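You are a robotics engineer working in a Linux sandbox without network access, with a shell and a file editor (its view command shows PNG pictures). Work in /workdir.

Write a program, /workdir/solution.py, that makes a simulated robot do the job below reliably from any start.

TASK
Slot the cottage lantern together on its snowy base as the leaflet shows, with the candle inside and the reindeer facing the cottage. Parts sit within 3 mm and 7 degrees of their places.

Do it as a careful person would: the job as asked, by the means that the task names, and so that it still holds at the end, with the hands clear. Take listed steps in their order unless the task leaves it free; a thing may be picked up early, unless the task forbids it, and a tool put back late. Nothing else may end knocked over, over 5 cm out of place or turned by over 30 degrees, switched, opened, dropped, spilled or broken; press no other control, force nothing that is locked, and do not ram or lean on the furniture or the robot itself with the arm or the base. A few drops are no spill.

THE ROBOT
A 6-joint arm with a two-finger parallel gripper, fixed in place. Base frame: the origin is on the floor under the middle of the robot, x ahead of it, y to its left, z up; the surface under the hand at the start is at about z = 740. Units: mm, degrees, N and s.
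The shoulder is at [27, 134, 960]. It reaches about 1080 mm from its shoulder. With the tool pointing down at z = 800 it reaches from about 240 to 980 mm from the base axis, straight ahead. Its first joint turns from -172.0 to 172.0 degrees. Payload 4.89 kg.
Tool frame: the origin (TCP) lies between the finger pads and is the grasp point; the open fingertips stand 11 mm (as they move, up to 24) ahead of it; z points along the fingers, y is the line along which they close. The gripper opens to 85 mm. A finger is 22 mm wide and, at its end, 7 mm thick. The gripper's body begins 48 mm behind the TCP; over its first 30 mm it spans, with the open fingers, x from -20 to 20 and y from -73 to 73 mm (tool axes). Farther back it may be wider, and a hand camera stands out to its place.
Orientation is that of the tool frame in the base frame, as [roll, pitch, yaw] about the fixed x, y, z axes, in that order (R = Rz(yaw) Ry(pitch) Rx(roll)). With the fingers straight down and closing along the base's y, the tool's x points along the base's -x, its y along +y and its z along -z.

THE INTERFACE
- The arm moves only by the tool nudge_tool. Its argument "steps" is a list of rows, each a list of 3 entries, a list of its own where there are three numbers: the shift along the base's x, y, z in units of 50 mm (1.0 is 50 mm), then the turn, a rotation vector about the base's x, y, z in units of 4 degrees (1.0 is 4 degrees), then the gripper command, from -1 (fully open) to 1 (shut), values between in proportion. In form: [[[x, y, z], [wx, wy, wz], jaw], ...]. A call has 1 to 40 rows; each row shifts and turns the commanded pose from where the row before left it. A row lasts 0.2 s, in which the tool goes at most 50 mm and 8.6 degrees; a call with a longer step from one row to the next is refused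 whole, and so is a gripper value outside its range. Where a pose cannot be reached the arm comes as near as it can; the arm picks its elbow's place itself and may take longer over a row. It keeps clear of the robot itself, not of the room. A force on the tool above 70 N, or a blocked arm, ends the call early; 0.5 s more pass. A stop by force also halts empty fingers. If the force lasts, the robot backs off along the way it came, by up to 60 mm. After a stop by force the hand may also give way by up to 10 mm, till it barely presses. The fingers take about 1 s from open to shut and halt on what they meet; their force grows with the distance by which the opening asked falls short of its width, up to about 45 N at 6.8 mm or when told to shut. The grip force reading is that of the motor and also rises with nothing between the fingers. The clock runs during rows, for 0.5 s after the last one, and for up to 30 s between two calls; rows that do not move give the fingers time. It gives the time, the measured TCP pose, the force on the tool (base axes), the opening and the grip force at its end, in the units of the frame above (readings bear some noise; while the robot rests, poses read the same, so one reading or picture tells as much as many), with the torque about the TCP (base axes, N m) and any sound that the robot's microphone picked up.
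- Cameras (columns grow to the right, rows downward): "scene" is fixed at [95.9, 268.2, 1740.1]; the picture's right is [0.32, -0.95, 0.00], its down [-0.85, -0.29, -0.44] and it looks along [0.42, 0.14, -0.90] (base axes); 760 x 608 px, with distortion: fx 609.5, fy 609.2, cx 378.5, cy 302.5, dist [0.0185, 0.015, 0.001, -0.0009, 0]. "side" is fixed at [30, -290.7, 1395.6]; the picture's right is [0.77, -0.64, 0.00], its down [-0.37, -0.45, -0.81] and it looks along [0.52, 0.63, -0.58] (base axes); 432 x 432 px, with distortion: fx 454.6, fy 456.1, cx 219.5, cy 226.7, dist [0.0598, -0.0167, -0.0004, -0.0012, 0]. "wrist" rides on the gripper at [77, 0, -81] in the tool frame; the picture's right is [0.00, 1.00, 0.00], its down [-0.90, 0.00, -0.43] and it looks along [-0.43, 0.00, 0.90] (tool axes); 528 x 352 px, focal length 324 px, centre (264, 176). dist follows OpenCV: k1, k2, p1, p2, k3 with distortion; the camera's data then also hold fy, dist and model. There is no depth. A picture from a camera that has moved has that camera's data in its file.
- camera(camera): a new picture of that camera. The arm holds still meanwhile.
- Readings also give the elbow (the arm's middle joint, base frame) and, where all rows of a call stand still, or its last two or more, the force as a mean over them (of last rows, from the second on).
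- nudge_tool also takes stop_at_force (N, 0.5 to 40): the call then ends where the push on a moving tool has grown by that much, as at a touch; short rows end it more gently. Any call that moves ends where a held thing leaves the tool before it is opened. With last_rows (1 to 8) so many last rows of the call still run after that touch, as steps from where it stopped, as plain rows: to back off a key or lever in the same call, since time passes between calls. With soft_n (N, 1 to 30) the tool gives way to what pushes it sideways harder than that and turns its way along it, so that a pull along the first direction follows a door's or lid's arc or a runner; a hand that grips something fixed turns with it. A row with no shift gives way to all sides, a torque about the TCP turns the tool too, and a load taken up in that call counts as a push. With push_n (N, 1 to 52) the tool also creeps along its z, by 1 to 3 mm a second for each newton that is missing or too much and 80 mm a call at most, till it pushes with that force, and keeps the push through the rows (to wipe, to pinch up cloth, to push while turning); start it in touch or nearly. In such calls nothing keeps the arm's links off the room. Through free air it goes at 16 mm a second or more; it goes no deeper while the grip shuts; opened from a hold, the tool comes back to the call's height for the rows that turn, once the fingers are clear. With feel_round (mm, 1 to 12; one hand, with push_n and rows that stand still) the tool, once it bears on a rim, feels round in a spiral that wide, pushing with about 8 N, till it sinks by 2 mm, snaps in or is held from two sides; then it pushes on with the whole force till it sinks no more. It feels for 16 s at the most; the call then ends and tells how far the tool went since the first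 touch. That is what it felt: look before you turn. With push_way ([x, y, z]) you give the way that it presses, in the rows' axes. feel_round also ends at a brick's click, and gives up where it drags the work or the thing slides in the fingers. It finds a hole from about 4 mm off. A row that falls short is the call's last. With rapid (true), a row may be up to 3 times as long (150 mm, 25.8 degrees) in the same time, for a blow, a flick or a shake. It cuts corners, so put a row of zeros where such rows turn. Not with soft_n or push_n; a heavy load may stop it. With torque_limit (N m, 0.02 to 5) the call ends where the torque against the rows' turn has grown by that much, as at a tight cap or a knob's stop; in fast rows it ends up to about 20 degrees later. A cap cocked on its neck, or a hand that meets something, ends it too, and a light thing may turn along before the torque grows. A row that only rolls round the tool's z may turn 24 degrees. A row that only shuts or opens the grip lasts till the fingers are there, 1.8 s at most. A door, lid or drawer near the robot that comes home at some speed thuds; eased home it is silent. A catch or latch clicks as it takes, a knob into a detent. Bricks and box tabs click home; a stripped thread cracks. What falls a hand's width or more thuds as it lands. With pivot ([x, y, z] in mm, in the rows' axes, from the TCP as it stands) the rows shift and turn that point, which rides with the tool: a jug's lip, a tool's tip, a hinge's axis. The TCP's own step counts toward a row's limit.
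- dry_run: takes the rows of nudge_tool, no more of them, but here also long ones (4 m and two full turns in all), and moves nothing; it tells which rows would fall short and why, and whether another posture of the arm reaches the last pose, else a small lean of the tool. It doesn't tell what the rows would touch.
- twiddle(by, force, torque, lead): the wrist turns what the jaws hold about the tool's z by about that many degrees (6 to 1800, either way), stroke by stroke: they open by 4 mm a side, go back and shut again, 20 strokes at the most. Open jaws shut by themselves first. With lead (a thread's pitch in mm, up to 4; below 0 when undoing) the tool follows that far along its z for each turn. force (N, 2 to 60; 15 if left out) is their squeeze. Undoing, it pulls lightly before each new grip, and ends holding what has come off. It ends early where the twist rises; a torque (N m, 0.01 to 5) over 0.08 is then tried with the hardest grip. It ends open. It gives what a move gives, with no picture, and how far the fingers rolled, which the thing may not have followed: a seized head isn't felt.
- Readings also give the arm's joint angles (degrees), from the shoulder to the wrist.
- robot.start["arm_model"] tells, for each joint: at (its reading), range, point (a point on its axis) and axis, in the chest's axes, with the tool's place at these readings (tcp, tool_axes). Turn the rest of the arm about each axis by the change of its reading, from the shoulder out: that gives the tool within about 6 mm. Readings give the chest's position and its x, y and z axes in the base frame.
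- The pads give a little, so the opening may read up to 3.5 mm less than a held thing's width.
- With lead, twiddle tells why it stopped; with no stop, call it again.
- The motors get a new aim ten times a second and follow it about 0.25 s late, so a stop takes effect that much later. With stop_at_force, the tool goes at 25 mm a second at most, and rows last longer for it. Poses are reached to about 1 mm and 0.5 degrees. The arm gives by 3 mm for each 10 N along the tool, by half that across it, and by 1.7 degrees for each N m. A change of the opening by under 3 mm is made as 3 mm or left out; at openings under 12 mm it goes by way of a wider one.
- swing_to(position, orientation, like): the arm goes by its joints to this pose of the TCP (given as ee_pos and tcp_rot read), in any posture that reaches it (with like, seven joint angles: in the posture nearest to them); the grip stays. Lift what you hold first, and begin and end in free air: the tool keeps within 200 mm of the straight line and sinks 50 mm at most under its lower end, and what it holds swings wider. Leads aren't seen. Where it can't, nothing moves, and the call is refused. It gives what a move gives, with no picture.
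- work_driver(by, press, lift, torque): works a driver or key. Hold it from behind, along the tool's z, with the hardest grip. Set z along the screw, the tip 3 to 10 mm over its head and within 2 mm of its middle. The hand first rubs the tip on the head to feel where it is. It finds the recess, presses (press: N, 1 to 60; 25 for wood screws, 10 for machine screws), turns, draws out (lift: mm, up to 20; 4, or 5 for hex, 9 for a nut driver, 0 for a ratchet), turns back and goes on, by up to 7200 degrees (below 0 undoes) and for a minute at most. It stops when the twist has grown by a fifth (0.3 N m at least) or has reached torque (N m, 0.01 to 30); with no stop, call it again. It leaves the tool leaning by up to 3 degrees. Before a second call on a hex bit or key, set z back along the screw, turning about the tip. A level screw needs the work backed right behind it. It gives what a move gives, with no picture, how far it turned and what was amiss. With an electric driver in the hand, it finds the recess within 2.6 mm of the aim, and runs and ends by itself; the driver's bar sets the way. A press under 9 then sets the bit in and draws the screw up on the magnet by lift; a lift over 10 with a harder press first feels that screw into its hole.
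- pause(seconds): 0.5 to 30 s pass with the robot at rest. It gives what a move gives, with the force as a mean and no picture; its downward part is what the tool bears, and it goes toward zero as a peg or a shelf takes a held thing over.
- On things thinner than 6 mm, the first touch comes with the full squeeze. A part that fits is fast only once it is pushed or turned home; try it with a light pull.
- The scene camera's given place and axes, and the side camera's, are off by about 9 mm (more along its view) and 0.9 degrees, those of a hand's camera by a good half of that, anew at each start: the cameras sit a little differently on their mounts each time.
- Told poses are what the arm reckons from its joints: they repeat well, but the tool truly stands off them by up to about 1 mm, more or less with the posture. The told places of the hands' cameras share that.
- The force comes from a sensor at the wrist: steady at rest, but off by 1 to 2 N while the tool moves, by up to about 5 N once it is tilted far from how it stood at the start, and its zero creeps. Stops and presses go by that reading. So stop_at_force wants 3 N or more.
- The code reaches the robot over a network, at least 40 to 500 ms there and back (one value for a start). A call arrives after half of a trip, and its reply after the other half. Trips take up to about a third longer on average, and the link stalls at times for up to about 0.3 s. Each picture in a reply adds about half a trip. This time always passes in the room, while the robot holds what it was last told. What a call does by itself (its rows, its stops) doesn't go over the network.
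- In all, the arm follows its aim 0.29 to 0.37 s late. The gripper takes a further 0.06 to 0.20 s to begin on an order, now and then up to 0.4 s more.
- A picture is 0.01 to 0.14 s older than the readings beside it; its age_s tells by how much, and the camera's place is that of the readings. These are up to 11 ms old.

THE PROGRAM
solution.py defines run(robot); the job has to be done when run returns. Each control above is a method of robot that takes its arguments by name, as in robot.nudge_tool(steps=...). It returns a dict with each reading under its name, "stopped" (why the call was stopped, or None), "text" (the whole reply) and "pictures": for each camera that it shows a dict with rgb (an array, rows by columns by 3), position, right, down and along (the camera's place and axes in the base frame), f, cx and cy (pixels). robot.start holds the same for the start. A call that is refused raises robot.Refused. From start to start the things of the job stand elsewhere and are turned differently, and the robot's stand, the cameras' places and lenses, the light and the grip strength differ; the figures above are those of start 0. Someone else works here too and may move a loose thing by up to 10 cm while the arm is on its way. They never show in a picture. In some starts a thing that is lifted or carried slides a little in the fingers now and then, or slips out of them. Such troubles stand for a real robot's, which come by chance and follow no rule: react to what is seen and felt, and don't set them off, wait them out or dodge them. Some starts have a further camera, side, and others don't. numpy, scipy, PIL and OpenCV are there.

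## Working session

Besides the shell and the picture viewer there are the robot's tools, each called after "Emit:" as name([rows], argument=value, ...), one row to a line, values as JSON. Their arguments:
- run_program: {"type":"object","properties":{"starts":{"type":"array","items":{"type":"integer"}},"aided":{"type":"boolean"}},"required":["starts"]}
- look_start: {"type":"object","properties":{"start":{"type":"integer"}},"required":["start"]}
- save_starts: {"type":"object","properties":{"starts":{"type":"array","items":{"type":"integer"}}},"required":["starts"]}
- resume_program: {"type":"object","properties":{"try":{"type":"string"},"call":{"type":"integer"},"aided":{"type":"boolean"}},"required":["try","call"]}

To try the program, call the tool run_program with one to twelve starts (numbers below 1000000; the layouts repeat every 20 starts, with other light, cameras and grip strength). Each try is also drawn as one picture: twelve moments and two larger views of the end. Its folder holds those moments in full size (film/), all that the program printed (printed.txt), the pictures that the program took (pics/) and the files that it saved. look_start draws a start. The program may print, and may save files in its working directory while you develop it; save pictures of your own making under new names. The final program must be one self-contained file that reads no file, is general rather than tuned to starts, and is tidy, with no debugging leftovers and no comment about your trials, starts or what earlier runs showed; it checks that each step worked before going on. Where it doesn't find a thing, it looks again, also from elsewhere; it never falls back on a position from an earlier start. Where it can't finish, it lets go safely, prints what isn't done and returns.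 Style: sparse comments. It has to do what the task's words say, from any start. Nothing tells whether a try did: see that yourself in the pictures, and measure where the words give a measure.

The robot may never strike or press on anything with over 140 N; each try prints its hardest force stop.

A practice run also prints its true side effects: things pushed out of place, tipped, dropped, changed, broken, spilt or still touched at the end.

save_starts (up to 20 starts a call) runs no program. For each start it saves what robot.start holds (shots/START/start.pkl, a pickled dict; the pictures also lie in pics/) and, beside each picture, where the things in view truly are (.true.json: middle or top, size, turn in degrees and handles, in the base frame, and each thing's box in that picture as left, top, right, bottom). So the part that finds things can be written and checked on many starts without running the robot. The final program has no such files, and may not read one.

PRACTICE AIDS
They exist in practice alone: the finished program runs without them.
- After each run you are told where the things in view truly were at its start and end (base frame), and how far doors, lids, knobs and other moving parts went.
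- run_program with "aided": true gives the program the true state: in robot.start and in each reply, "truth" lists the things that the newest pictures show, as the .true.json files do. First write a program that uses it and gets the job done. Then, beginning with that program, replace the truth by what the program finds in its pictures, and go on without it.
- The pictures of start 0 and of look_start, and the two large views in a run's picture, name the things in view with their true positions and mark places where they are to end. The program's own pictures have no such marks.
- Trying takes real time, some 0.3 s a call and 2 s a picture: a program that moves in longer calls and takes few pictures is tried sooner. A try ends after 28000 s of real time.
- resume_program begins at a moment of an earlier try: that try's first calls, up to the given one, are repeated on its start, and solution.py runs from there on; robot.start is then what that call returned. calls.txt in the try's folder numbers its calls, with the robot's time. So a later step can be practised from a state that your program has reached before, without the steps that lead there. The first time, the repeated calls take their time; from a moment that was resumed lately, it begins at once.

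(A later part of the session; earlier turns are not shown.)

View /workdir/v/a.jpg

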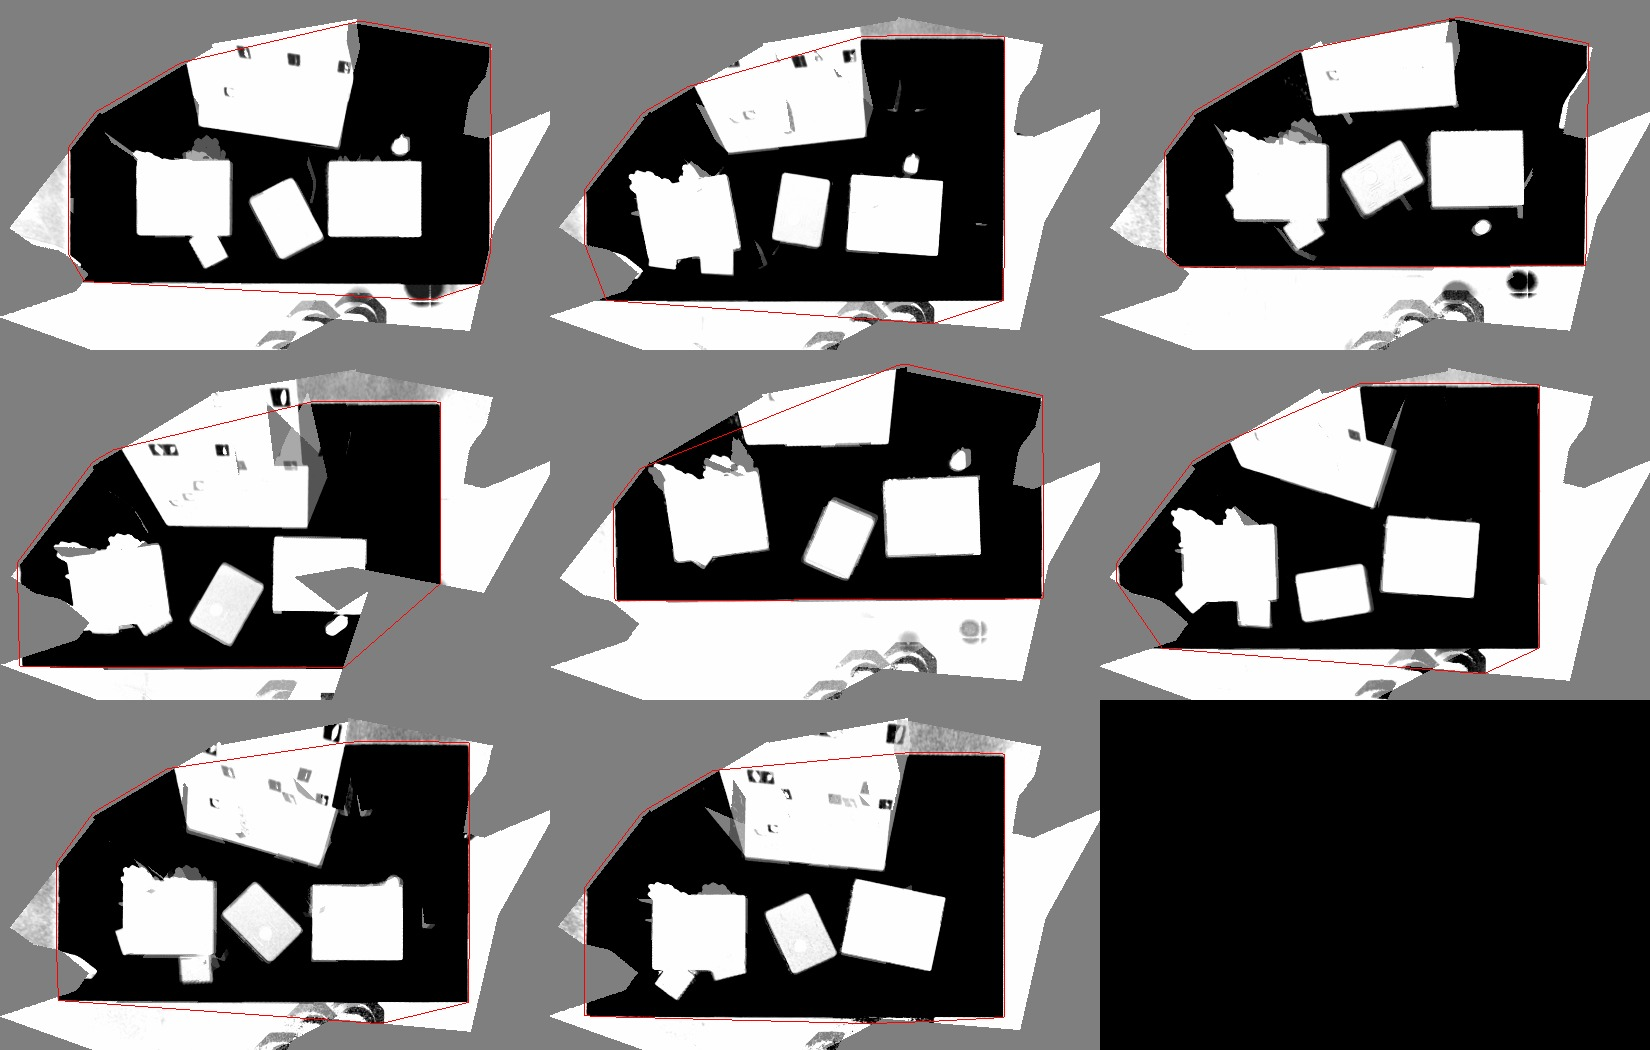

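```bash
cd /workdir; wc -l dev/*.py; cat dev/build.sh; cat dev/core.py
```

```text
    15 dev/an1.py
    53 dev/an2.py
    39 dev/an3.py
    20 dev/an4.py
    11 dev/an5.py
    39 dev/c1.py
    17 dev/c2.py
   207 dev/core.py
    25 dev/dbg.py
    16 dev/e1.py
    39 dev/e2.py
    21 dev/e3.py
    12 dev/e4.py
    28 dev/e5.py
    25 dev/e6.py
    16 dev/env.py
    13 dev/f0.py
    16 dev/f1.py
   141 dev/finding.py
    14 dev/grid.py
   287 dev/job.py
    40 dev/lib0.py
    79 dev/parts.py
    12 dev/r1.py
    28 dev/resume.py
    45 dev/s1.py
    79 dev/scene.py
   209 dev/shapes.py
    13 dev/show.py
    14 dev/slides.py
    24 dev/t1.py
     7 dev/t2.py
     8 dev/t3.py
    12 dev/t4.py
     6 dev/t5.py
    16 dev/t6.py
    11 dev/t7.py
     9 dev/t8.py
     9 dev/t9.py
    19 dev/truthful.py
   180 dev/vision.py
    25 dev/x1.py
    45 dev/x2.py
    58 dev/x3.py
  2002 total
cd /workdir/dev
cat core.py shapes.py vision.py parts.py scene.py $(ls finding.py 2>/dev/null) job.py > ../solution.py
if [ "$1" = final ]; then grep -v '#D$' ../solution.py > /tmp/s.py; mv /tmp/s.py ../solution.py; else cat dbg.py truthful.py >> ../solution.py; fi
python3 -m py_compile ../solution.py && wc -l ../solution.py
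import copy
import functools

import numpy as np
import cv2
from scipy import ndimage, optimize
from scipy.spatial.transform import Rotation

EX, EY, EZ = np.eye(3)
DOWN = np.diag([-1.0, 1.0, -1.0])


# ---------------------------------------------------------------- geometry

def unit(v):
    v = np.asarray(v, float)
    return v / np.linalg.norm(v, axis=-1, keepdims=True)


def rot(w):
    """Rotation matrix of a rotation vector in degrees."""
    return cv2.Rodrigues(np.radians(np.asarray(w, float)))[0]


def rotvec(R):
    return np.degrees(Rotation.from_matrix(R[:3, :3]).as_rotvec())


def pose(p=(0, 0, 0), R=np.eye(3)):
    T = np.eye(4)
    T[:3, :3], T[:3, 3] = R, p
    return T


def inv(T):
    return pose(-T[:3, :3].T @ T[:3, 3], T[:3, :3].T)


def apply(T, P):
    return np.asarray(P, float) @ T[:3, :3].T + T[:3, 3]


def shifted(T, d):
    return pose(T[:3, 3] + d, T[:3, :3])


def twist(x):
    return pose(x[:3], rot(x[3:6]))


def offset_of(T):
    return np.r_[T[:3, 3], rotvec(T)]


def heading(a):
    return np.array([np.cos(np.radians(a)), np.sin(np.radians(a)), 0.0])


def yaw_of(T):
    return np.degrees(np.arctan2(T[1, 0], T[0, 0]))


def tilt_of(T):
    return np.degrees(np.arccos(min(abs(T[2, 2]), 1)))


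def wrap(a):
    return (a + 180.0) % 360.0 - 180.0


def swing_of(z, start=-EZ):
    """Shortest rotation vector from start to the direction z."""
    axis = np.cross(start, z)
    s = np.linalg.norm(axis)
    return axis / max(s, 1e-9) * np.degrees(np.arctan2(s, start @ z))


# ---------------------------------------------------------------- the arm

class Kinematics:
    def __init__(self, start):
        m = start["arm_model"]
        self.joints = [i for i, a in enumerate(m["axis"]) if np.linalg.norm(a) > 0.5]
        chest = pose(start["chest position"], np.array(start["chest axes"], float).T)
        self.zero = np.array(m["at"], float)[self.joints]
        self.range = np.array(m["range"], float)[self.joints]
        self.points = apply(chest, np.array(m["point"], float)[self.joints])
        self.axes = unit(np.array(m["axis"], float)[self.joints]) @ chest[:3, :3].T
        self.tool = chest @ pose(m["tcp"], np.array(m["tool_axes"], float).T)

    def forward(self, q):
        T, points, axes = np.eye(4), [], []
        for p, a, d in zip(self.points, self.axes, q - self.zero):
            points.append(apply(T, p))
            axes.append(T[:3, :3] @ a)
            R = rot(a * d)
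            T = T @ pose(p - R @ p, R)
        return T @ self.tool, np.array(points), np.array(axes)

    def solve(self, goal):
        """Joint angles for a tool pose in the elbow-up posture, or None."""
        q = self.zero.copy()
        reach = goal[:3, 3] - self.points[0]
        home = self.tool[:3, 3] - self.points[0]
        q[0] += wrap(np.degrees(np.arctan2(reach[1], reach[0]) - np.arctan2(home[1], home[0])))
        q[5] += wrap(q[0] - self.zero[0] - spin_of(goal) + spin_of(self.tool))
        for _ in range(40):
            T, points, axes = self.forward(q)
            e = np.r_[goal[:3, 3] - T[:3, 3], 4 * rotvec(goal[:3, :3] @ T[:3, :3].T)]
            if np.abs(e).max() < 0.3:
                q[5] = wrap(q[5])
                return q
            J = np.r_[np.radians(np.cross(axes, T[:3, 3] - points)).T, 4 * axes.T]
            step = np.linalg.solve(J.T @ J + 0.02 * np.eye(6), J.T @ e)
            q = q + step * min(1.0, 20.0 / np.abs(step).max())
            q[2] = max(q[2], 3.0)
        return None

    def ease(self, goal):
        """Degrees by which a pose stays inside the arm's limits; below 0 it is out of reach."""
        q = self.solve(goal)
        if q is None:
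            return -99.0
        room = np.minimum(q - self.range[:, 0], self.range[:, 1] - q)
        return min(room.min() - 4, q[2] - 18, q[4] - 25, 155 - q[4])


def spin_of(T):
    return yaw_of(rot(-swing_of(T[:3, 2])) @ T[:3, :3] @ DOWN)


def nearest_on(poses, T):
    """Where the aim rests after a stop: on its path, unless the hand is far from that."""
    between = [pose(a[:3, 3] + k * (b - a)[:3, 3], b[:3, :3]) for a, b in zip(poses, poses[1:]) for k in np.arange(0, 1.1, 0.1)]
    best = min(between, key=lambda S: np.linalg.norm((S - T)[:3, 3]))
    return best if np.abs(offset_of(inv(best) @ T)).max() < 1.5 else T.copy()


class Arm:
    def __init__(self, robot):
        self.robot = robot
        self.kin = Kinematics(robot.start)
        self.jaw = -1.0
        self.read(robot.start)
        self.aim = self.T.copy()

    def read(self, reply):
        self.reply = reply
        R = Rotation.from_euler("xyz", reply["tcp_rot"], degrees=True).as_matrix()
        self.T = pose(reply["ee_pos"], R)
        self.q = np.array(reply["joint angles"], float)[self.kin.joints]
        self.force = np.array(reply["force"], float)
        self.width = float(reply["width"])
        self.stopped = reply["stopped"]
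        return reply

    def path(self, start, goals, step, turn):
        """Poses along straight legs; the hand spins the way that its last joint allows."""
        poses, q = [start], self.q
        for goal in goals:
            T = poses[-1]
            spin = wrap(spin_of(goal) - spin_of(T))
            end = self.kin.solve(goal) if abs(spin) > 3 else None
            if end is not None:
                needed = (end[0] - q[0]) - (end[5] - q[5])
                spin += 360 * round((needed - spin) / 360)
                q = end
            s0, s1 = swing_of(T[:3, 2]), swing_of(goal[:3, 2])
            shift = goal[:3, 3] - T[:3, 3]
            n = int(np.ceil(max(1, np.linalg.norm(shift) / step, (abs(spin) + np.linalg.norm(s1 - s0)) / turn)))
            poses += [pose(T[:3, 3] + k * shift, rot(s0 + k * (s1 - s0)) @ rot(EZ * (spin_of(T) + k * spin)) @ DOWN)
                      for k in np.arange(1, n + 1) / n]
        return poses

    def move(self, *goals, step=40.0, turn=8.0, rest=0, **options):
        """Goes through the goals; False if something stopped the arm."""
        poses = self.path(self.aim, goals, step, turn) + [goals[-1]] * rest
        rows = [[((b - a)[:3, 3] / 50).tolist(), (rotvec(b @ inv(a)) / 4).tolist(), self.jaw]
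                for a, b in zip(poses, poses[1:])]
        for i in range(0, len(rows), 40):
            self.read(self.robot.nudge_tool(steps=rows[i:i + 40], **options))
            if self.stopped:
                self.aim = nearest_on(poses[i:i + 41], self.T)
                return False
        self.aim = goals[-1].copy()
        return True

    def reach(self, *goals, **options):
        """A move in free air that also takes out the drift between the aim and the hand."""
        goal = goals[-1]
        for legs in (goals, [goal], [goal]):
            if not self.move(*legs, rest=1, **options):
                return False
            shift, turn = self.T[:3, 3] - goal[:3, 3], rotvec(self.T @ inv(goal))
            if np.abs(shift).max() < 0.8 and np.abs(turn).max() < 0.45:
                return True
            self.aim = self.T.copy()
        return np.abs(shift).max() < 2.5

    def open(self, opening):
        """Sets the opening for the moves to come."""
        self.jaw = float(np.clip(1 - opening / 42.5, -1, 1))

    def grip(self, opening):
        self.open(opening)
        self.read(self.robot.nudge_tool(steps=[[[0, 0, 0], [0, 0, 0], self.jaw]]))
        return self.width
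```

```bash
cd /workdir; cat dev/shapes.py
```

```text
# ---------------------------------------------------------------- shapes

def box(x, y, w, h):
    return [(x - w / 2, y - h / 2), (x + w / 2, y - h / 2), (x + w / 2, y + h / 2), (x - w / 2, y + h / 2)]


def arc(x, y, r, a=0, b=345, step=15):
    return [tuple(np.array([x, y]) + r * heading(t)[:2]) for t in np.arange(a, b + 1, step)]


def mirrored(half):
    return half + [(-x, y) for x, y in half[::-1] if x != 0]


def panes(y, size):
    d = size / 2 + 1
    return [box(i * d, y + j * d, size, size) for i in (-1, 1) for j in (-1, 1)]


class Solid:
    """A prism: an outline and its holes in the frame's xy plane, drawn from z = lo to hi."""

    def __init__(self, loops, lo, hi, frame=np.eye(4), spacing=2.5, cell=0.25):
        self.lo, self.hi, self.frame, self.cell, self.spacing = lo, hi, frame, cell, spacing
        self.loops = [np.array(loop, float) for loop in loops]
        for i, loop in enumerate(self.loops):
            if (cv2.contourArea(loop.astype(np.float32), True) > 0) != (i == 0):
                self.loops[i] = loop[::-1]
        self.low, self.high = np.r_[self.loops[0].min(0), lo], np.r_[self.loops[0].max(0), hi]
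        self.corner = self.low[:2] - 12
        mask = np.zeros(np.ceil((self.high[:2] + 12 - self.corner) / cell).astype(int)[::-1], np.uint8)
        cv2.fillPoly(mask, [np.round((l - self.corner) / cell * 16).astype(np.int32) for l in self.loops], 1, shift=4)
        inside, outside = (cv2.distanceTransform(m, cv2.DIST_L2, 5) for m in (mask, 1 - mask))
        self.field = (outside - np.maximum(inside - 1, 0)) * cell

    def distance(self, Q):
        """Signed distance of points given in the solid's frame."""
        at = (Q[..., :2] - self.corner) / self.cell
        held = np.clip(at, 0, np.array(self.field.shape[::-1]) - 1)
        i = (held + 0.5).astype(int)
        flat = self.field[i[..., 1], i[..., 0]] + np.abs(at - held).max(-1) * self.cell
        return np.maximum(flat, np.maximum(self.lo - Q[..., 2], Q[..., 2] - self.hi))

    def hides(self, eye, Q):
        ray = Q - eye
        ray[np.abs(ray) < 1e-6] = 1e-6
        a, b = (self.low - eye) / ray, (self.high - eye) / ray
        t0, t1 = np.maximum(np.minimum(a, b).max(1), 0), np.minimum(np.maximum(a, b).min(1), 1)
        hit = t1 > t0
        if hit.any():
            t = t0[hit, None] + (t1 - t0)[hit, None] * np.linspace(0, 1, 40)
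            hit[hit] = (self.distance(eye + t[..., None] * ray[hit, None]) < -0.3).any(1)
        return hit

    def corners(self):
        return apply(self.frame, [(x, y, z) for x, y in self.loops[0] for z in (self.lo, self.hi)])

    def moved(self, T):
        solid = copy.copy(self)
        solid.frame = T @ self.frame
        return solid

    def edges(self):
        """Points on the edges, as rows: place, direction, both faces' normals, rounded or not."""
        out = []
        for loop in self.loops:
            loop = np.c_[loop, np.zeros(len(loop))]
            sides = np.roll(loop, -1, 0) - loop
            normals = np.cross(unit(sides), EZ)
            for i, (p, side, n) in enumerate(zip(loop, sides, normals)):
                length = np.linalg.norm(side)
                count = max(1, round(length / self.spacing)) if length > 1.4 else 0
                for k in range(count):
                    for z, up in ((self.lo, -EZ), (self.hi, EZ)):
                        out.append(np.r_[p + side * (k + 0.5) / count + z * EZ, side / length, n, up, 0])
                count = max(2, round((self.hi - self.lo) / self.spacing))
                for k in range(count):
                    z = self.lo + (self.hi - self.lo) * (k + 0.5) / count
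                    out.append(np.r_[p + z * EZ, EZ, n, normals[i - 1], n @ normals[i - 1] > 0.85])
        out = np.array(out)
        out[:, :3] = apply(self.frame, out[:, :3])
        for k in (3, 6, 9):
            out[:, k:k + 3] = out[:, k:k + 3] @ self.frame[:3, :3].T
        return out


class Shape:
    def __init__(self, *solids, plain=(), edges=None):
        """Plain solids take up room, but their edges are not looked for."""
        self.solids, self.bulk = solids, solids + tuple(plain)
        self.edges = np.vstack([s.edges() for s in solids]) if edges is None else edges
        self.points = np.vstack([s.edges() for s in self.bulk])[:, :3]
        self.middle = (self.points.min(0) + self.points.max(0)) / 2
        self.radius = np.linalg.norm(self.points - self.middle, axis=1).max()

    def shown(self, eye):
        """The edge points that can be seen from this place in the shape's frame."""
        e = self.edges
        ray = unit(eye - e[:, :3])
        a, b = (ray * e[:, 6:9]).sum(1) > 0, (ray * e[:, 9:12]).sum(1) > 0
        e = e[np.where(e[:, 12] > 0, a != b, a | b) & (np.abs((ray * e[:, 3:6]).sum(1)) < 0.985)]
        for solid in self.solids:
            e = e[~solid.hides(*(apply(inv(solid.frame), P) for P in (eye, e[:, :3])))]
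        return e

    def distance(self, T, P):
        return np.min([s.distance(apply(inv(T @ s.frame), P)) for s in self.bulk], axis=0)


def turned(profile, step):
    """The edges of a round body with this (radius, z) profile; they show only on its outline."""
    P = np.array([(r, 0, z) for r, z in profile], float)
    sides = np.diff(P, axis=0)
    normals, out = np.cross(EY, unit(sides)), []
    for i, (p, side, n) in enumerate(zip(P, sides, normals)):
        if i and p[0] > 10:
            out.append(np.r_[p, EY, n, normals[i - 1]])
        count = round(abs(side[2]) / 1.5 - 0.3)
        for k in range(count):
            out.append(np.r_[p + side * (k + 0.5) / count, unit(side), rot(EZ * step / 2) @ n, rot(-EZ * step / 2) @ n])
    out = np.reshape(out, (-1, 4, 3))
    return np.array([np.r_[(e @ rot(EZ * a).T).ravel(), 1] for a in np.arange(0, 360, step) for e in out])


# Plates: x along the plate, z up from the shoulder that stands on the base.
UPRIGHT = pose(R=rot(EX * 90))
TAB = 11.0
PITCH = 40.0
RIDGE = 93.6


def plate(loops, tab=0):
    parts = [Solid(loops, -2, 2, UPRIGHT, spacing=1.8)]
    if tab:
        half = [(tab / 2 - 1.2, -TAB), (tab / 2, 1.2 - TAB), (tab / 2, 0)]
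        parts.append(Solid([mirrored(half)], -2, 2, UPRIGHT))
    return Shape(*parts)


GABLE = mirrored([(50, 0), (50, 51.6), (41.8, 58.5), (40.3, 56), (40.3, 30), (35.7, 30), (35.7, 56),
                  (34.2, 58.8), (34.2, 64.9), (24.5, 73), (28.2, 77.5), (28.1, 79.2), (19.2, 86.6),
                  (17.5, 86.5), (13.8, 82), (0, RIDGE)])
STAR = [tuple(np.array([0, 66]) + (7.5, 3.5)[k % 2] * heading(90 + 36 * k)[:2]) for k in range(10)]
BOUGHS = [(28, 0), (28, 6), (16, 30), (23, 30), (11, 55), (17, 55)]
PICKETS = [(x + dx, y) for x in (20, 10, 0, -10, -20)
           for dx, y in ((3.5, 20), (3.5, 24), (0, 29.3), (-3.5, 24), (-3.5, 20))][1:-1]
DEER = [(-20, 0), (20, 0), (20, 4.2), (17.2, 4.2), (15.6, 23.9), (17, 27.5), (16.4, 30.9), (21.4, 35.2),
        (20.2, 37.6), (14.2, 33.5), (8.4, 35.1), (-7.4, 35.2), (-11.6, 48.9), (-8.4, 55.9), (-1.3, 62.3),
        (-2.6, 64.2), (-5.4, 63.1), (-6.7, 66.6), (-8.9, 66.2), (-8.3, 60.4), (-10.7, 58.3), (-15.2, 63.2),
        (-17, 61.8), (-12.5, 55), (-14.6, 50.2), (-24, 46.8), (-26.1, 44.5), (-26.1, 42.1), (-24.1, 40),
        (-17.8, 40.4), (-14.6, 29), (-14.3, 23.1), (-15.2, 4.2), (-20, 4.2)]

DOOR_GABLE = plate([GABLE, [(-12, 5), (12, 5)] + arc(0, 35, 12, 0, 180), STAR], 40)
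WINDOW_GABLE = plate([GABLE, arc(0, 68, 6, 0, 340, 20)] + panes(36, 11), 40)
WALL = plate([mirrored([(29.7, 30), (29.7, 2.5), (28.2, 0)][::-1]
                       + [(34.3, 30), (34.3, 2.5), (35.8, 0), (42, 0), (42, 58.6)])] + panes(31.5, 10))
TABBED_FIR = plate([mirrored(BOUGHS + [(7.6, 76), (3.8, 76), (2.3, 73.5), (2.3, 42)])], 24)
POINTED_FIR = plate([mirrored([(2.3, 42), (2.3, 2.5), (3.8, 0)] + BOUGHS + [(0, 92)])])
REINDEER = plate([DEER, [(-10.4, 4.2), (12.7, 4.2), (11, 21), (-9.7, 21.2)]], 24)
FENCE = plate([[(-23.5, 0), (23.5, 0)] + PICKETS] + [box(x, 11.2, 3, 10) for x in (-15, -5, 5, 15)], 24)

# Roofs: origin in the middle of the top face, x toward the scalloped eave.
SHEET = [[(-40, 48), (-40, -48)] + [p for y in range(-42, 43, 12) for p in arc(34, y, 6, -90, 60, 30)] + [(34, 48)],
         box(-16, 32, 15, 5), box(-16, -32, 15, 5)]
CHIMNEY_ROOF = Shape(Solid(SHEET, -4, 0), Solid([[(11, 0), (-15, 31), (-28.8, 19.4), (-12.5, 0)]], -9, 9, UPRIGHT))
DORMER_ROOF = Shape(Solid(SHEET, -4, 0), Solid([[(17, 0), (1, 19), (-21, 0)]], -12, 12, UPRIGHT))

# The candle's origin is under its foot; those of the base and the boards are in the middle of their tops.
WAX = [(0, 0), (17, 0), (18, 1), (18, 33), (17, 34), (0, 34)]
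FLAME = [(1.5, 34), (3.6, 38), (4.2, 41), (3.1, 46), (0.6, 52)]
CANDLE = Shape(Solid([arc(0, 0, 17.6, 0, 350, 10)], 0.4, 33.6),
               plain=[Solid([arc(0, 0, 18)], 0, 34), Solid([arc(0, 0, 3, 0, 300, 60)], 34, 52)],
               edges=np.vstack([turned(WAX, 6), turned(FLAME, 10)]))
SLOTS = {"door": (-32, -14, 40.6), "window": (-32, 50, 40.6), "fir": (67, 28, 24.6),
         "deer": (62, -38, 24.6), "left": (-70, -56, 24.6), "right": (4, -56, 24.6)}
HOUSE = np.array([-32.0, 18.0, 0.0])
RIM = [p for k, (x, y) in enumerate(((92, 62), (-92, 62), (-92, -62), (92, -62)))
       for p in arc(x, y, 10, 90 * k, 90 * k + 90, 22.5)]
BASE = Shape(Solid([RIM, arc(*HOUSE[:2], 18.7, 0, 350, 10)] + [box(x, y, n, 4.6) for x, y, n in SLOTS.values()],
                   -12, 0, spacing=3), plain=[Solid([RIM], -16, -12, spacing=12, cell=1)])
BASE.edges = BASE.edges[BASE.edges[:, 2] == 0]
LEAFLET = Shape(Solid([box(0, 148.5, 420, 297)], -2, 0, pose(R=rot(EX * 63)), spacing=10, cell=2))
BOARD = Shape(Solid([box(0, 0, 270, 220)], -15, 0, spacing=7, cell=1))


def linkage(opening):
    """The angle of the fingers' links, and how far their tips stand ahead of the TCP."""
    a = np.arccos((opening / 2 - 5.5) / 57.5) - np.arctan2(44, 37)
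    return a, 37 * np.sin(a) + 44 * np.cos(a) - 33


@functools.lru_cache(None)
def hand_shape(opening):
    """The gripper with its linkage, palm, wrist and camera, in the tool frame."""
    w, (a, tip) = opening / 2, linkage(opening)
    knee = np.array([30.6 + 31.7 * np.cos(a - 0.12), -83.6 + 31.7 * np.sin(a - 0.12)])
    pad = [(w, tip), (w + 7.5, tip), (w + 7.5, tip - 38), (w, tip - 38)]
    back = [(w + 7, tip - 1), (w + 11, tip - 1), (w + 14, tip - 8), (w + 17, tip - 40), (w + 33, tip - 48),
            knee + (7, 0), knee + (0, -10), (20, -85), (8, -78), (w + 2, tip - 46), (w + 7, tip - 38)]
    link = [(w + 2, tip - 41), (w + 13, tip - 39), (24, -72), (8, -80)]
    solids = []
    for side in (1, -1):
        frame = pose(R=np.array([EY * side, EZ, EX * side]).T)
        solids += [Solid([outline], -half, half, frame, 4, 0.5) for outline, half in ((pad, 11), (back, 12), (link, 19))]
    body = [Solid([arc(0, 0, r, 0, 345)], lo, hi, spacing=10, cell=2) for r, lo, hi in ((40, -150, -66), (55, -290, -150))]
    lens = Solid([[(30, -92), (62, -88), (101, -67), (113, -92), (75, -118), (30, -112)]], -26, 26, UPRIGHT, 6, 1)
    return Shape(*solids, plain=body + [lens])
```

```bash
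cd /workdir; cat dev/vision.py dev/finding.py
```

```text
# ---------------------------------------------------------------- seeing

def edge_field(rgb, blur):
    """Edge direction as a doubled angle, scaled by a soft measure of the contrast."""
    img = cv2.GaussianBlur(rgb, (0, 0), 0.7)
    gx, gy = (cv2.Sobel(img, cv2.CV_32F, dx, 1 - dx, scale=1 / 8) for dx in (1, 0))
    z = np.dstack([(gx * gx - gy * gy).mean(2), (2 * gx * gy).mean(2)])
    size = np.linalg.norm(z, axis=2, keepdims=True) + 1e-6
    return cv2.GaussianBlur(z / size * np.minimum(1, np.sqrt(np.sqrt(size) / 25)) * size / (size + 3), (0, 0), blur)


def sample(img, uv):
    uv = uv.astype(np.float32)
    return cv2.remap(img, uv[..., 0], uv[..., 1], cv2.INTER_LINEAR, borderMode=cv2.BORDER_CONSTANT)


def place_of(picture):
    u, _, v = np.linalg.svd(np.array([picture["right"], picture["down"], picture["along"]], float).T)
    return pose(picture["position"], u @ v)


class View:
    """A wrist picture. Its true place is the told one, corrected by the mount."""

    def __init__(self, picture, lens, opening, mount):
        self.told, self.mount = place_of(picture), mount
        self.tool = self.told @ inv(lens)
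        self.rgb = np.ascontiguousarray(picture["rgb"][..., :3], np.float32)
        self.light = (self.rgb / 255) ** 2.2
        self.size = np.array(self.rgb.shape[1::-1])
        self.f, self.centre = picture["f"], np.array([picture["cx"], picture["cy"]]) - 0.5
        self.hand = hand_shape(int(np.clip(round(opening), 0, 85)))
        self.fields = {}

    @property
    def cam(self):
        return self.told @ self.mount

    def project(self, P):
        Q = apply(inv(self.cam), P)
        return Q[..., :2] / np.maximum(Q[..., 2:], 1) * self.f + self.centre

    def field(self, blur):
        if blur not in self.fields:
            self.fields[blur] = edge_field(self.rgb, blur)
        return self.fields[blur]

    def mask(self, outlines, margin=0):
        """The pixels inside the hulls of these sets of points, grown or shrunk by a margin."""
        mask = np.zeros(self.size[::-1], np.uint8)
        for P in outlines:
            ahead = P[apply(inv(self.cam), P)[:, 2] > 5]
            if len(ahead) > 2:
                cv2.fillConvexPoly(mask, cv2.convexHull(np.round(self.project(ahead)).astype(np.int32)), 1)
        grow = cv2.dilate if margin > 0 else cv2.erode
        return grow(mask, np.ones((2 * abs(margin) + 1,) * 2, np.uint8)) > 0

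    def covered(self, things, margin=4):
        """The pixels taken up by these things and by the hand."""
        return self.mask([apply(T, s.corners()) for shape, T in things for s in shape.bulk]
                         + [apply(self.tool, s.corners()) for s in self.hand.solids], margin)

    def sees(self, P, others):
        uv, eye = self.project(P), self.cam[:3, 3]
        ok = ((uv > 3) & (uv < self.size - 4)).all(1)
        for shape, T in list(others) + [(self.hand, self.tool)]:
            for solid in shape.solids:
                if ok.any():
                    back = inv(T @ solid.frame)
                    ok[ok] = ~solid.hides(apply(back, eye), apply(back, P[ok]))
        return ok

    def edges(self, shape, T, others):
        """The shape's edge points that show, with their normals in the picture."""
        e = shape.shown(apply(inv(T), self.cam[:3, 3]))
        e = e[self.sees(apply(T, e[:, :3]), others)]
        e = e[np.unique(np.round(self.project(apply(T, e[:, :3])) / 1.5) @ [1, 1000], return_index=True)[1]]
        along = self.project(apply(T, e[:, :3] + 0.2 * e[:, 3:6])) - self.project(apply(T, e[:, :3]))
        return e[:, :3], unit(along[:, ::-1] * [1, -1])

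    def nearest_edge(self, uv, normals, reach):
        """For each point, the place of the likeliest edge along its normal, and whether there is one."""
        s = np.arange(-reach - 2, reach + 2.1, 0.5)
        line = uv[:, None] + s[None, :, None] * normals[:, None]
        side = (normals[:, ::-1] * [1, -1])[:, None]
        profile = sum(sample(self.light, np.clip(line + k * side, 0, self.size - 1)) for k in (-1, 0, 1)) / 3
        slope = ndimage.gaussian_filter1d(profile, 1.0, axis=1, order=1) * 2
        g = np.sqrt((slope ** 2).mean(2))
        a, b, c = g[:, :-2], g[:, 1:-1], g[:, 2:]
        s, contrast = s[1:-1], 116 * b / (profile[:, 1:-1].mean(2) + 0.002) ** 0.545
        worth = np.sqrt(contrast) * np.exp(-0.5 * (s / reach) ** 2) * ((b > a) & (b >= c) & (contrast > 3) & (np.abs(s) <= reach))
        i, rows = worth.argmax(1), np.arange(len(uv))
        a, b, c = a[rows, i], b[rows, i], c[rows, i]
        offset = s[i] + 0.25 * np.clip((a - c) / np.minimum(a - 2 * b + c, -1e-9), -1, 1)
        return uv + offset[:, None] * normals, worth[rows, i] > 0

    def slopes(self, T, P, normals):
        """Pixels along the normals for each mm and degree that the shape, or the camera, moves."""
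        M = inv(self.cam) @ T
        Q = apply(M, P)
        g = self.f / Q[:, 2:] * np.c_[normals, -(normals * Q[:, :2]).sum(1) / Q[:, 2]]
        h = g @ M[:3, :3]
        return np.c_[h, np.radians(np.cross(P, h))], -np.c_[g, np.radians(np.cross(Q, g))]


class Match:
    def __init__(self, T, share=0.0, count=0):
        self.T, self.share, self.count = T, share, count
        self.worth = (share - 0.5) * np.sqrt(count)


def fit(shape, T, views, sigma, others=(), reaches=(3, 2, 1.5, 1.5), prior=None):
    """Draws a pose onto the edges in the pictures. sigma: how far (mm, degrees) it may leave the prior."""
    prior, stiff = T if prior is None else prior, 1 / np.array(sigma, float) ** 2
    for reach in reaches:
        pairs = []
        for view in views:
            P, n = view.edges(shape, T, others)
            if len(P):
                pairs.append((view, P, n) + view.nearest_edge(view.project(apply(T, P)), n, reach))
        if not pairs:
            return Match(T)
        for _ in range(3):
            H, b, near = np.diag(stiff), -stiff * offset_of(inv(prior) @ T), []
            for view, P, n, q, found in pairs:
                r = ((q - view.project(apply(T, P))) * n).sum(1)
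                J, w = view.slopes(T, P, n)[0], found / (1 + (3 * r / reach) ** 2)
                H, b = H + J.T @ (J * w[:, None]), b + J.T @ (w * r)
                near.append(found & (np.abs(r) < 0.6 * reach))
            T = T @ twist(np.linalg.solve(H, b))
    near = np.concatenate(near)
    return Match(T, near.mean(), len(near))


def hunt(shape, T, view, spans, others=(), keep=3):
    """The best poses on a grid round T; spans (mm, degrees) are in the shape's own axes."""
    P, n = view.edges(shape, T, others)
    if len(P) < 8:
        return [T]
    pick = np.unique(np.linspace(0, len(P) - 1, 250).astype(int))
    P, n = P[pick], n[pick]
    pixels = np.sqrt((view.slopes(T, P, n)[0] ** 2).mean(0)) * np.array(spans, float)
    blur = 1.0
    while np.prod(2 * np.ceil(pixels / blur / 1.2) + 1) > 12000:
        blur *= 1.5
    axes = [np.linspace(-s, s, 2 * int(k) + 1) for s, k in zip(spans, np.ceil(pixels / blur / 1.2))]
    shifts, turns = (np.stack(np.meshgrid(*a, indexing="ij"), -1).reshape(-1, 3) for a in (axes[:3], axes[3:]))
    wanted = np.c_[n[:, 0] ** 2 - n[:, 1] ** 2, 2 * n[:, 0] * n[:, 1]]
    scores = np.array([(sample(view.field(blur), view.project(apply(T, P @ rot(w).T + shifts[:, None]))) * wanted).sum(2).mean(1)
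                       for w in turns]).reshape([len(a) for a in axes[3:] + axes[:3]])
    peaks = np.flatnonzero(scores == ndimage.maximum_filter(scores, 3, mode="nearest"))
    peaks = peaks[np.argsort(-scores.ravel()[peaks])[:keep]]
    return [T @ pose(shifts[i % len(shifts)], rot(turns[i // len(shifts)])) for i in peaks]


def locate(shape, T, views, spans, sigma, others=()):
    """A grid search in the last picture, then a fit in all of them."""
    starts = hunt(shape, T, views[-1], spans, others)
    return max((fit(shape, S, views, sigma, others, prior=T) for S in starts), key=lambda m: m.share)


def calibrate(matches, views, mount):
    """Finds how the camera sits on its mount, from pictures of the base. Gives the base's pose."""
    own = [inv(v.cam) @ fit(BASE, m.T, [v], [50] * 6).T for v, m in zip(views, matches)]
    corners = np.c_[box(0, 0, 150, 100), np.zeros(4)]
    level = pose(matches[0].T[:3, 3], rot(EZ * yaw_of(matches[0].T)))

    def base_at(x):
        return level @ pose(x[6:9], rot(EZ * x[9]))

    def misfit(x):
        base = apply(base_at(x), corners)
        seen = [apply(v.told @ twist(x[:6]) @ o, corners) - base for v, o in zip(views, own)]
        return np.r_[np.ravel(seen) / 0.2, x[:6] / [5, 5, 5, 0.5, 0.5, 0.5]]

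    x = optimize.least_squares(misfit, np.zeros(10), loss="soft_l1").x
    mount[:] = twist(x[:6])
    return base_at(x)


# ---------------------------------------------------------------- finding

CELL = 3.0
GRID = np.dstack(np.meshgrid(np.arange(150, 1200, CELL), np.arange(-600, 1050, CELL), indexing="ij"))


def laid_flat(view, image, z):
    """A picture as a map of the plane at this height."""
    return sample(np.float32(image), view.project(np.dstack([GRID, np.full(GRID.shape[:2], z)])))


def mean_map(views, images, masks, z):
    """The mean of the pictures where their masks hold; 0 where none does."""
    weights = [laid_flat(v, m, z) > 0.99 for v, m in zip(views, masks)]
    return np.float32(sum(laid_flat(v, i, z) * w for v, i, w in zip(views, images, weights)) / np.maximum(sum(weights), 1))


def peaks(scores, size, keep):
    found = np.flatnonzero(scores == cv2.dilate(scores, np.ones((size, size))))
    return [(scores.flat[i], GRID.reshape(-1, 2)[i]) for i in found[np.argsort(-scores.flat[found])[:keep]]]


def tones(view):
    """Two measures of hue, and the brightness, all as logarithms."""
    r, g, b = np.log(cv2.GaussianBlur(view.rgb, (0, 0), 1.0) + 12).transpose(2, 0, 1)
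    return np.dstack([r - b, 2 * g - r - b, g])


class Table:
    """The table's height, its hue (the commonest one in a survey) and the outline of what has that hue."""

    def __init__(self, views, z):
        self.z = z
        hues = np.vstack([tones(v)[~v.covered([])][::7, :2] for v in views])
        counts, *bins = np.histogram2d(*hues.T, 100, [(-1, 1)] * 2)
        i, j = np.unravel_index(ndimage.gaussian_filter(counts, 1.5).argmax(), counts.shape)
        self.hue = np.array([bins[0][i], bins[1][j]]) + 0.01
        labels = ndimage.label(ndimage.binary_opening(self.filled(views, z) < -0.3, np.ones((5, 5))))[0]
        sizes = np.bincount(labels.ravel())
        sizes[0] = 0
        self.outline = cv2.convexHull(np.float32(GRID[sizes[labels] > 0.1 * sizes.max()]))[:, 0]

    def filled(self, views, z):
        """A map that is -1 on the bare table, 1 on other things and 0 where nothing was seen."""
        images = [np.clip((np.abs(tones(v)[..., :2] - self.hue).max(2) - 0.12) / 0.04, -1, 1) for v in views]
        return mean_map(views, images, [~v.covered([]) for v in views], z)

    def inside(self, p):
        return cv2.pointPolygonTest(self.outline, tuple(map(float, p[:2])), True)

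    def scan(self, shape, height, views, yaws, keep):
        """Level poses of a thing whose outline, at this height, stands out best from the table."""
        z = self.z + height
        filled = self.filled(views, z)
        top = cv2.fillConvexPoly(np.zeros_like(filled), np.int32((self.outline - GRID[0, 0]) / CELL)[:, ::-1].copy(), 1)
        filled *= top
        footprint = np.array(box(0, 15, 420, 30) if shape is LEAFLET else shape.solids[0].loops[0])
        half, found = int(np.linalg.norm(footprint, axis=1).max() / CELL) + 8, []
        for yaw in yaws:
            cells = (footprint @ rot(EZ * yaw)[:2, :2].T / CELL + half)[:, ::-1]
            inside = cv2.fillPoly(np.zeros((2 * half + 1,) * 2, np.float32), [np.int32(np.round(cells * 16))], 1, shift=4)
            scores = cv2.filter2D(filled, -1, inside - 0.9 * cv2.GaussianBlur(inside, (0, 0), 3), borderType=cv2.BORDER_CONSTANT)
            found += [(score, pose((*p, z), rot(EZ * yaw))) for score, p in peaks(scores, 9, 4)]
        best = []
        for _, T in sorted(found, key=lambda f: -f[0]):
            if len(best) < keep and not any(np.linalg.norm((T - S)[:3, 3]) < 15 and abs(wrap(yaw_of(T) - yaw_of(S))) < 9 for S in best):
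                best.append(T)
        return best

    def strange(self, view, slabs, things):
        """The pixels that differ from the surface they should show, and those that could be judged."""
        tone = tones(view)
        odd, judged = np.zeros((2, *tone.shape[:2]), bool)
        rim = np.c_[self.outline, np.full(len(self.outline), self.z)]
        rim = np.vstack([rim + k * (np.roll(rim, 1, 0) - rim) for k in np.arange(0, 1, 0.1)])
        for outline, own in [(rim, None)] + [(apply(s.T, s.shape.solids[0].corners() * (1, 1, 0)), s.T) for s in slabs]:
            area = view.mask([outline], -4) & ~view.covered([(shape, T) for shape, T in things if T is not own])
            if area.sum() > 400:
                d = tone - np.median(tone[area], axis=0)
                odd |= area & ((np.abs(d[..., :2]) > 0.17).any(2) | (d[..., 2] < -0.7))
                judged |= area
        return ndimage.binary_opening(odd, np.ones((2, 2))), judged

    def spots(self, views, slabs, things):
        """Places where something unknown lies, the plainest first."""
        share = mean_map(views, *zip(*(self.strange(v, slabs, things) for v in views)), self.z + 18)
        return [(s, np.r_[p, self.z + 8]) for s, p in peaks(cv2.GaussianBlur(share, (0, 0), 22 / CELL), 25, 8) if s > 0.02]


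def directions(step):
    n = int(41253 / step ** 2)
    z = 1 - (2 * np.arange(n) + 1) / n
    return np.array([heading(137.508 * k) for k in range(n)]) * np.sqrt(1 - z ** 2)[:, None] + z[:, None] * EZ


def tumbled(shape, spot, view, others, keep):
    """Likely poses of a part that rests near the spot in any attitude, from the edges in one picture."""
    eye, axes = view.cam[:3, 3], view.cam[:3, :3]
    way, distance = unit(spot - eye), np.linalg.norm(spot - eye)
    axes = rot(swing_of(way, axes[:, 2])) @ axes
    cell, reach = 2.0, 20
    half = int(1.5 * shape.radius / cell) + reach + 2
    plane = spot + cell * (np.dstack(np.mgrid[-half:half + 1, -half:half + 1])[..., ::-1] @ axes[:, :2].T)
    uv = view.project(plane)
    shown = cv2.erode(sample(np.float32(~view.covered(others, 2)), uv), np.ones((3, 3)))[..., None]
    field = cv2.GaussianBlur(edge_field(sample(cv2.GaussianBlur(view.rgb, (0, 0), 1.0), uv), 0.3) * shown, (0, 0), 1.1)
    maps = np.array([field @ np.float32(heading(30 * k)[:2]) for k in range(12)])
    windows = np.lib.stride_tricks.sliding_window_view(maps, (2 * reach + 1,) * 2, (1, 2))
    spins = np.array([rot(EZ * a) for a in range(0, 360, 6)])
    hull, found = np.vstack([s.corners() for s in shape.bulk]) - shape.middle, []
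    for d in directions(11):
        R = rot(swing_of(EZ, d))
        e = shape.shown(shape.middle - distance * d)
        e = e[np.linspace(0, len(e) - 1, 70).astype(int)]
        Q, along = (e[:, :3] - shape.middle) @ R.T, e[:, 3:6] @ R.T
        for k, S in enumerate(spins):
            turn = axes @ S @ R
            depth = distance + (hull @ turn[2]).min() / -way[2]
            at = (Q @ S.T)[:, :2] * (distance / cell / np.maximum(depth + Q[:, 2:], distance / 1.5))
            col, row = np.round(at).astype(int).T + half - reach
            kind = np.round(np.arctan2(along[:, 1], along[:, 0]) * 12 / np.pi + 0.4 * k + 6).astype(int) % 12
            scores = windows[kind, row, col].sum(0)
            i, j = np.unravel_index(scores.argmax(), scores.shape)
            centre = eye + (plane[half - reach + i, half - reach + j] - eye) * depth / distance
            found.append((scores[i, j], pose(centre - turn @ shape.middle, turn)))
    best = []
    for _, T in sorted(found, key=lambda f: -f[0])[:30 * keep]:
        if len(best) < keep and all(np.abs(shape.distance(S, apply(T, shape.points[::7]))).max() > 7 for S in best):
            best.append(T)
    return best


def find_at(shape, spot, views, others):
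    """The best match of a part near the spot, in all the pictures."""
    sigma = [20] * 5 + [0.1 if shape is CANDLE else 20]
    starts = [T for view in views[:2] for T in tumbled(shape, spot, view, others, 14)]
    rough = [fit(shape, T, views, sigma, others, (10, 6, 3)) for T in starts]
    fine = [fit(shape, m.T, views, sigma, others) for m in sorted(rough, key=lambda m: -m.worth)[:6]]
    return max(fine, key=lambda m: m.worth)
```

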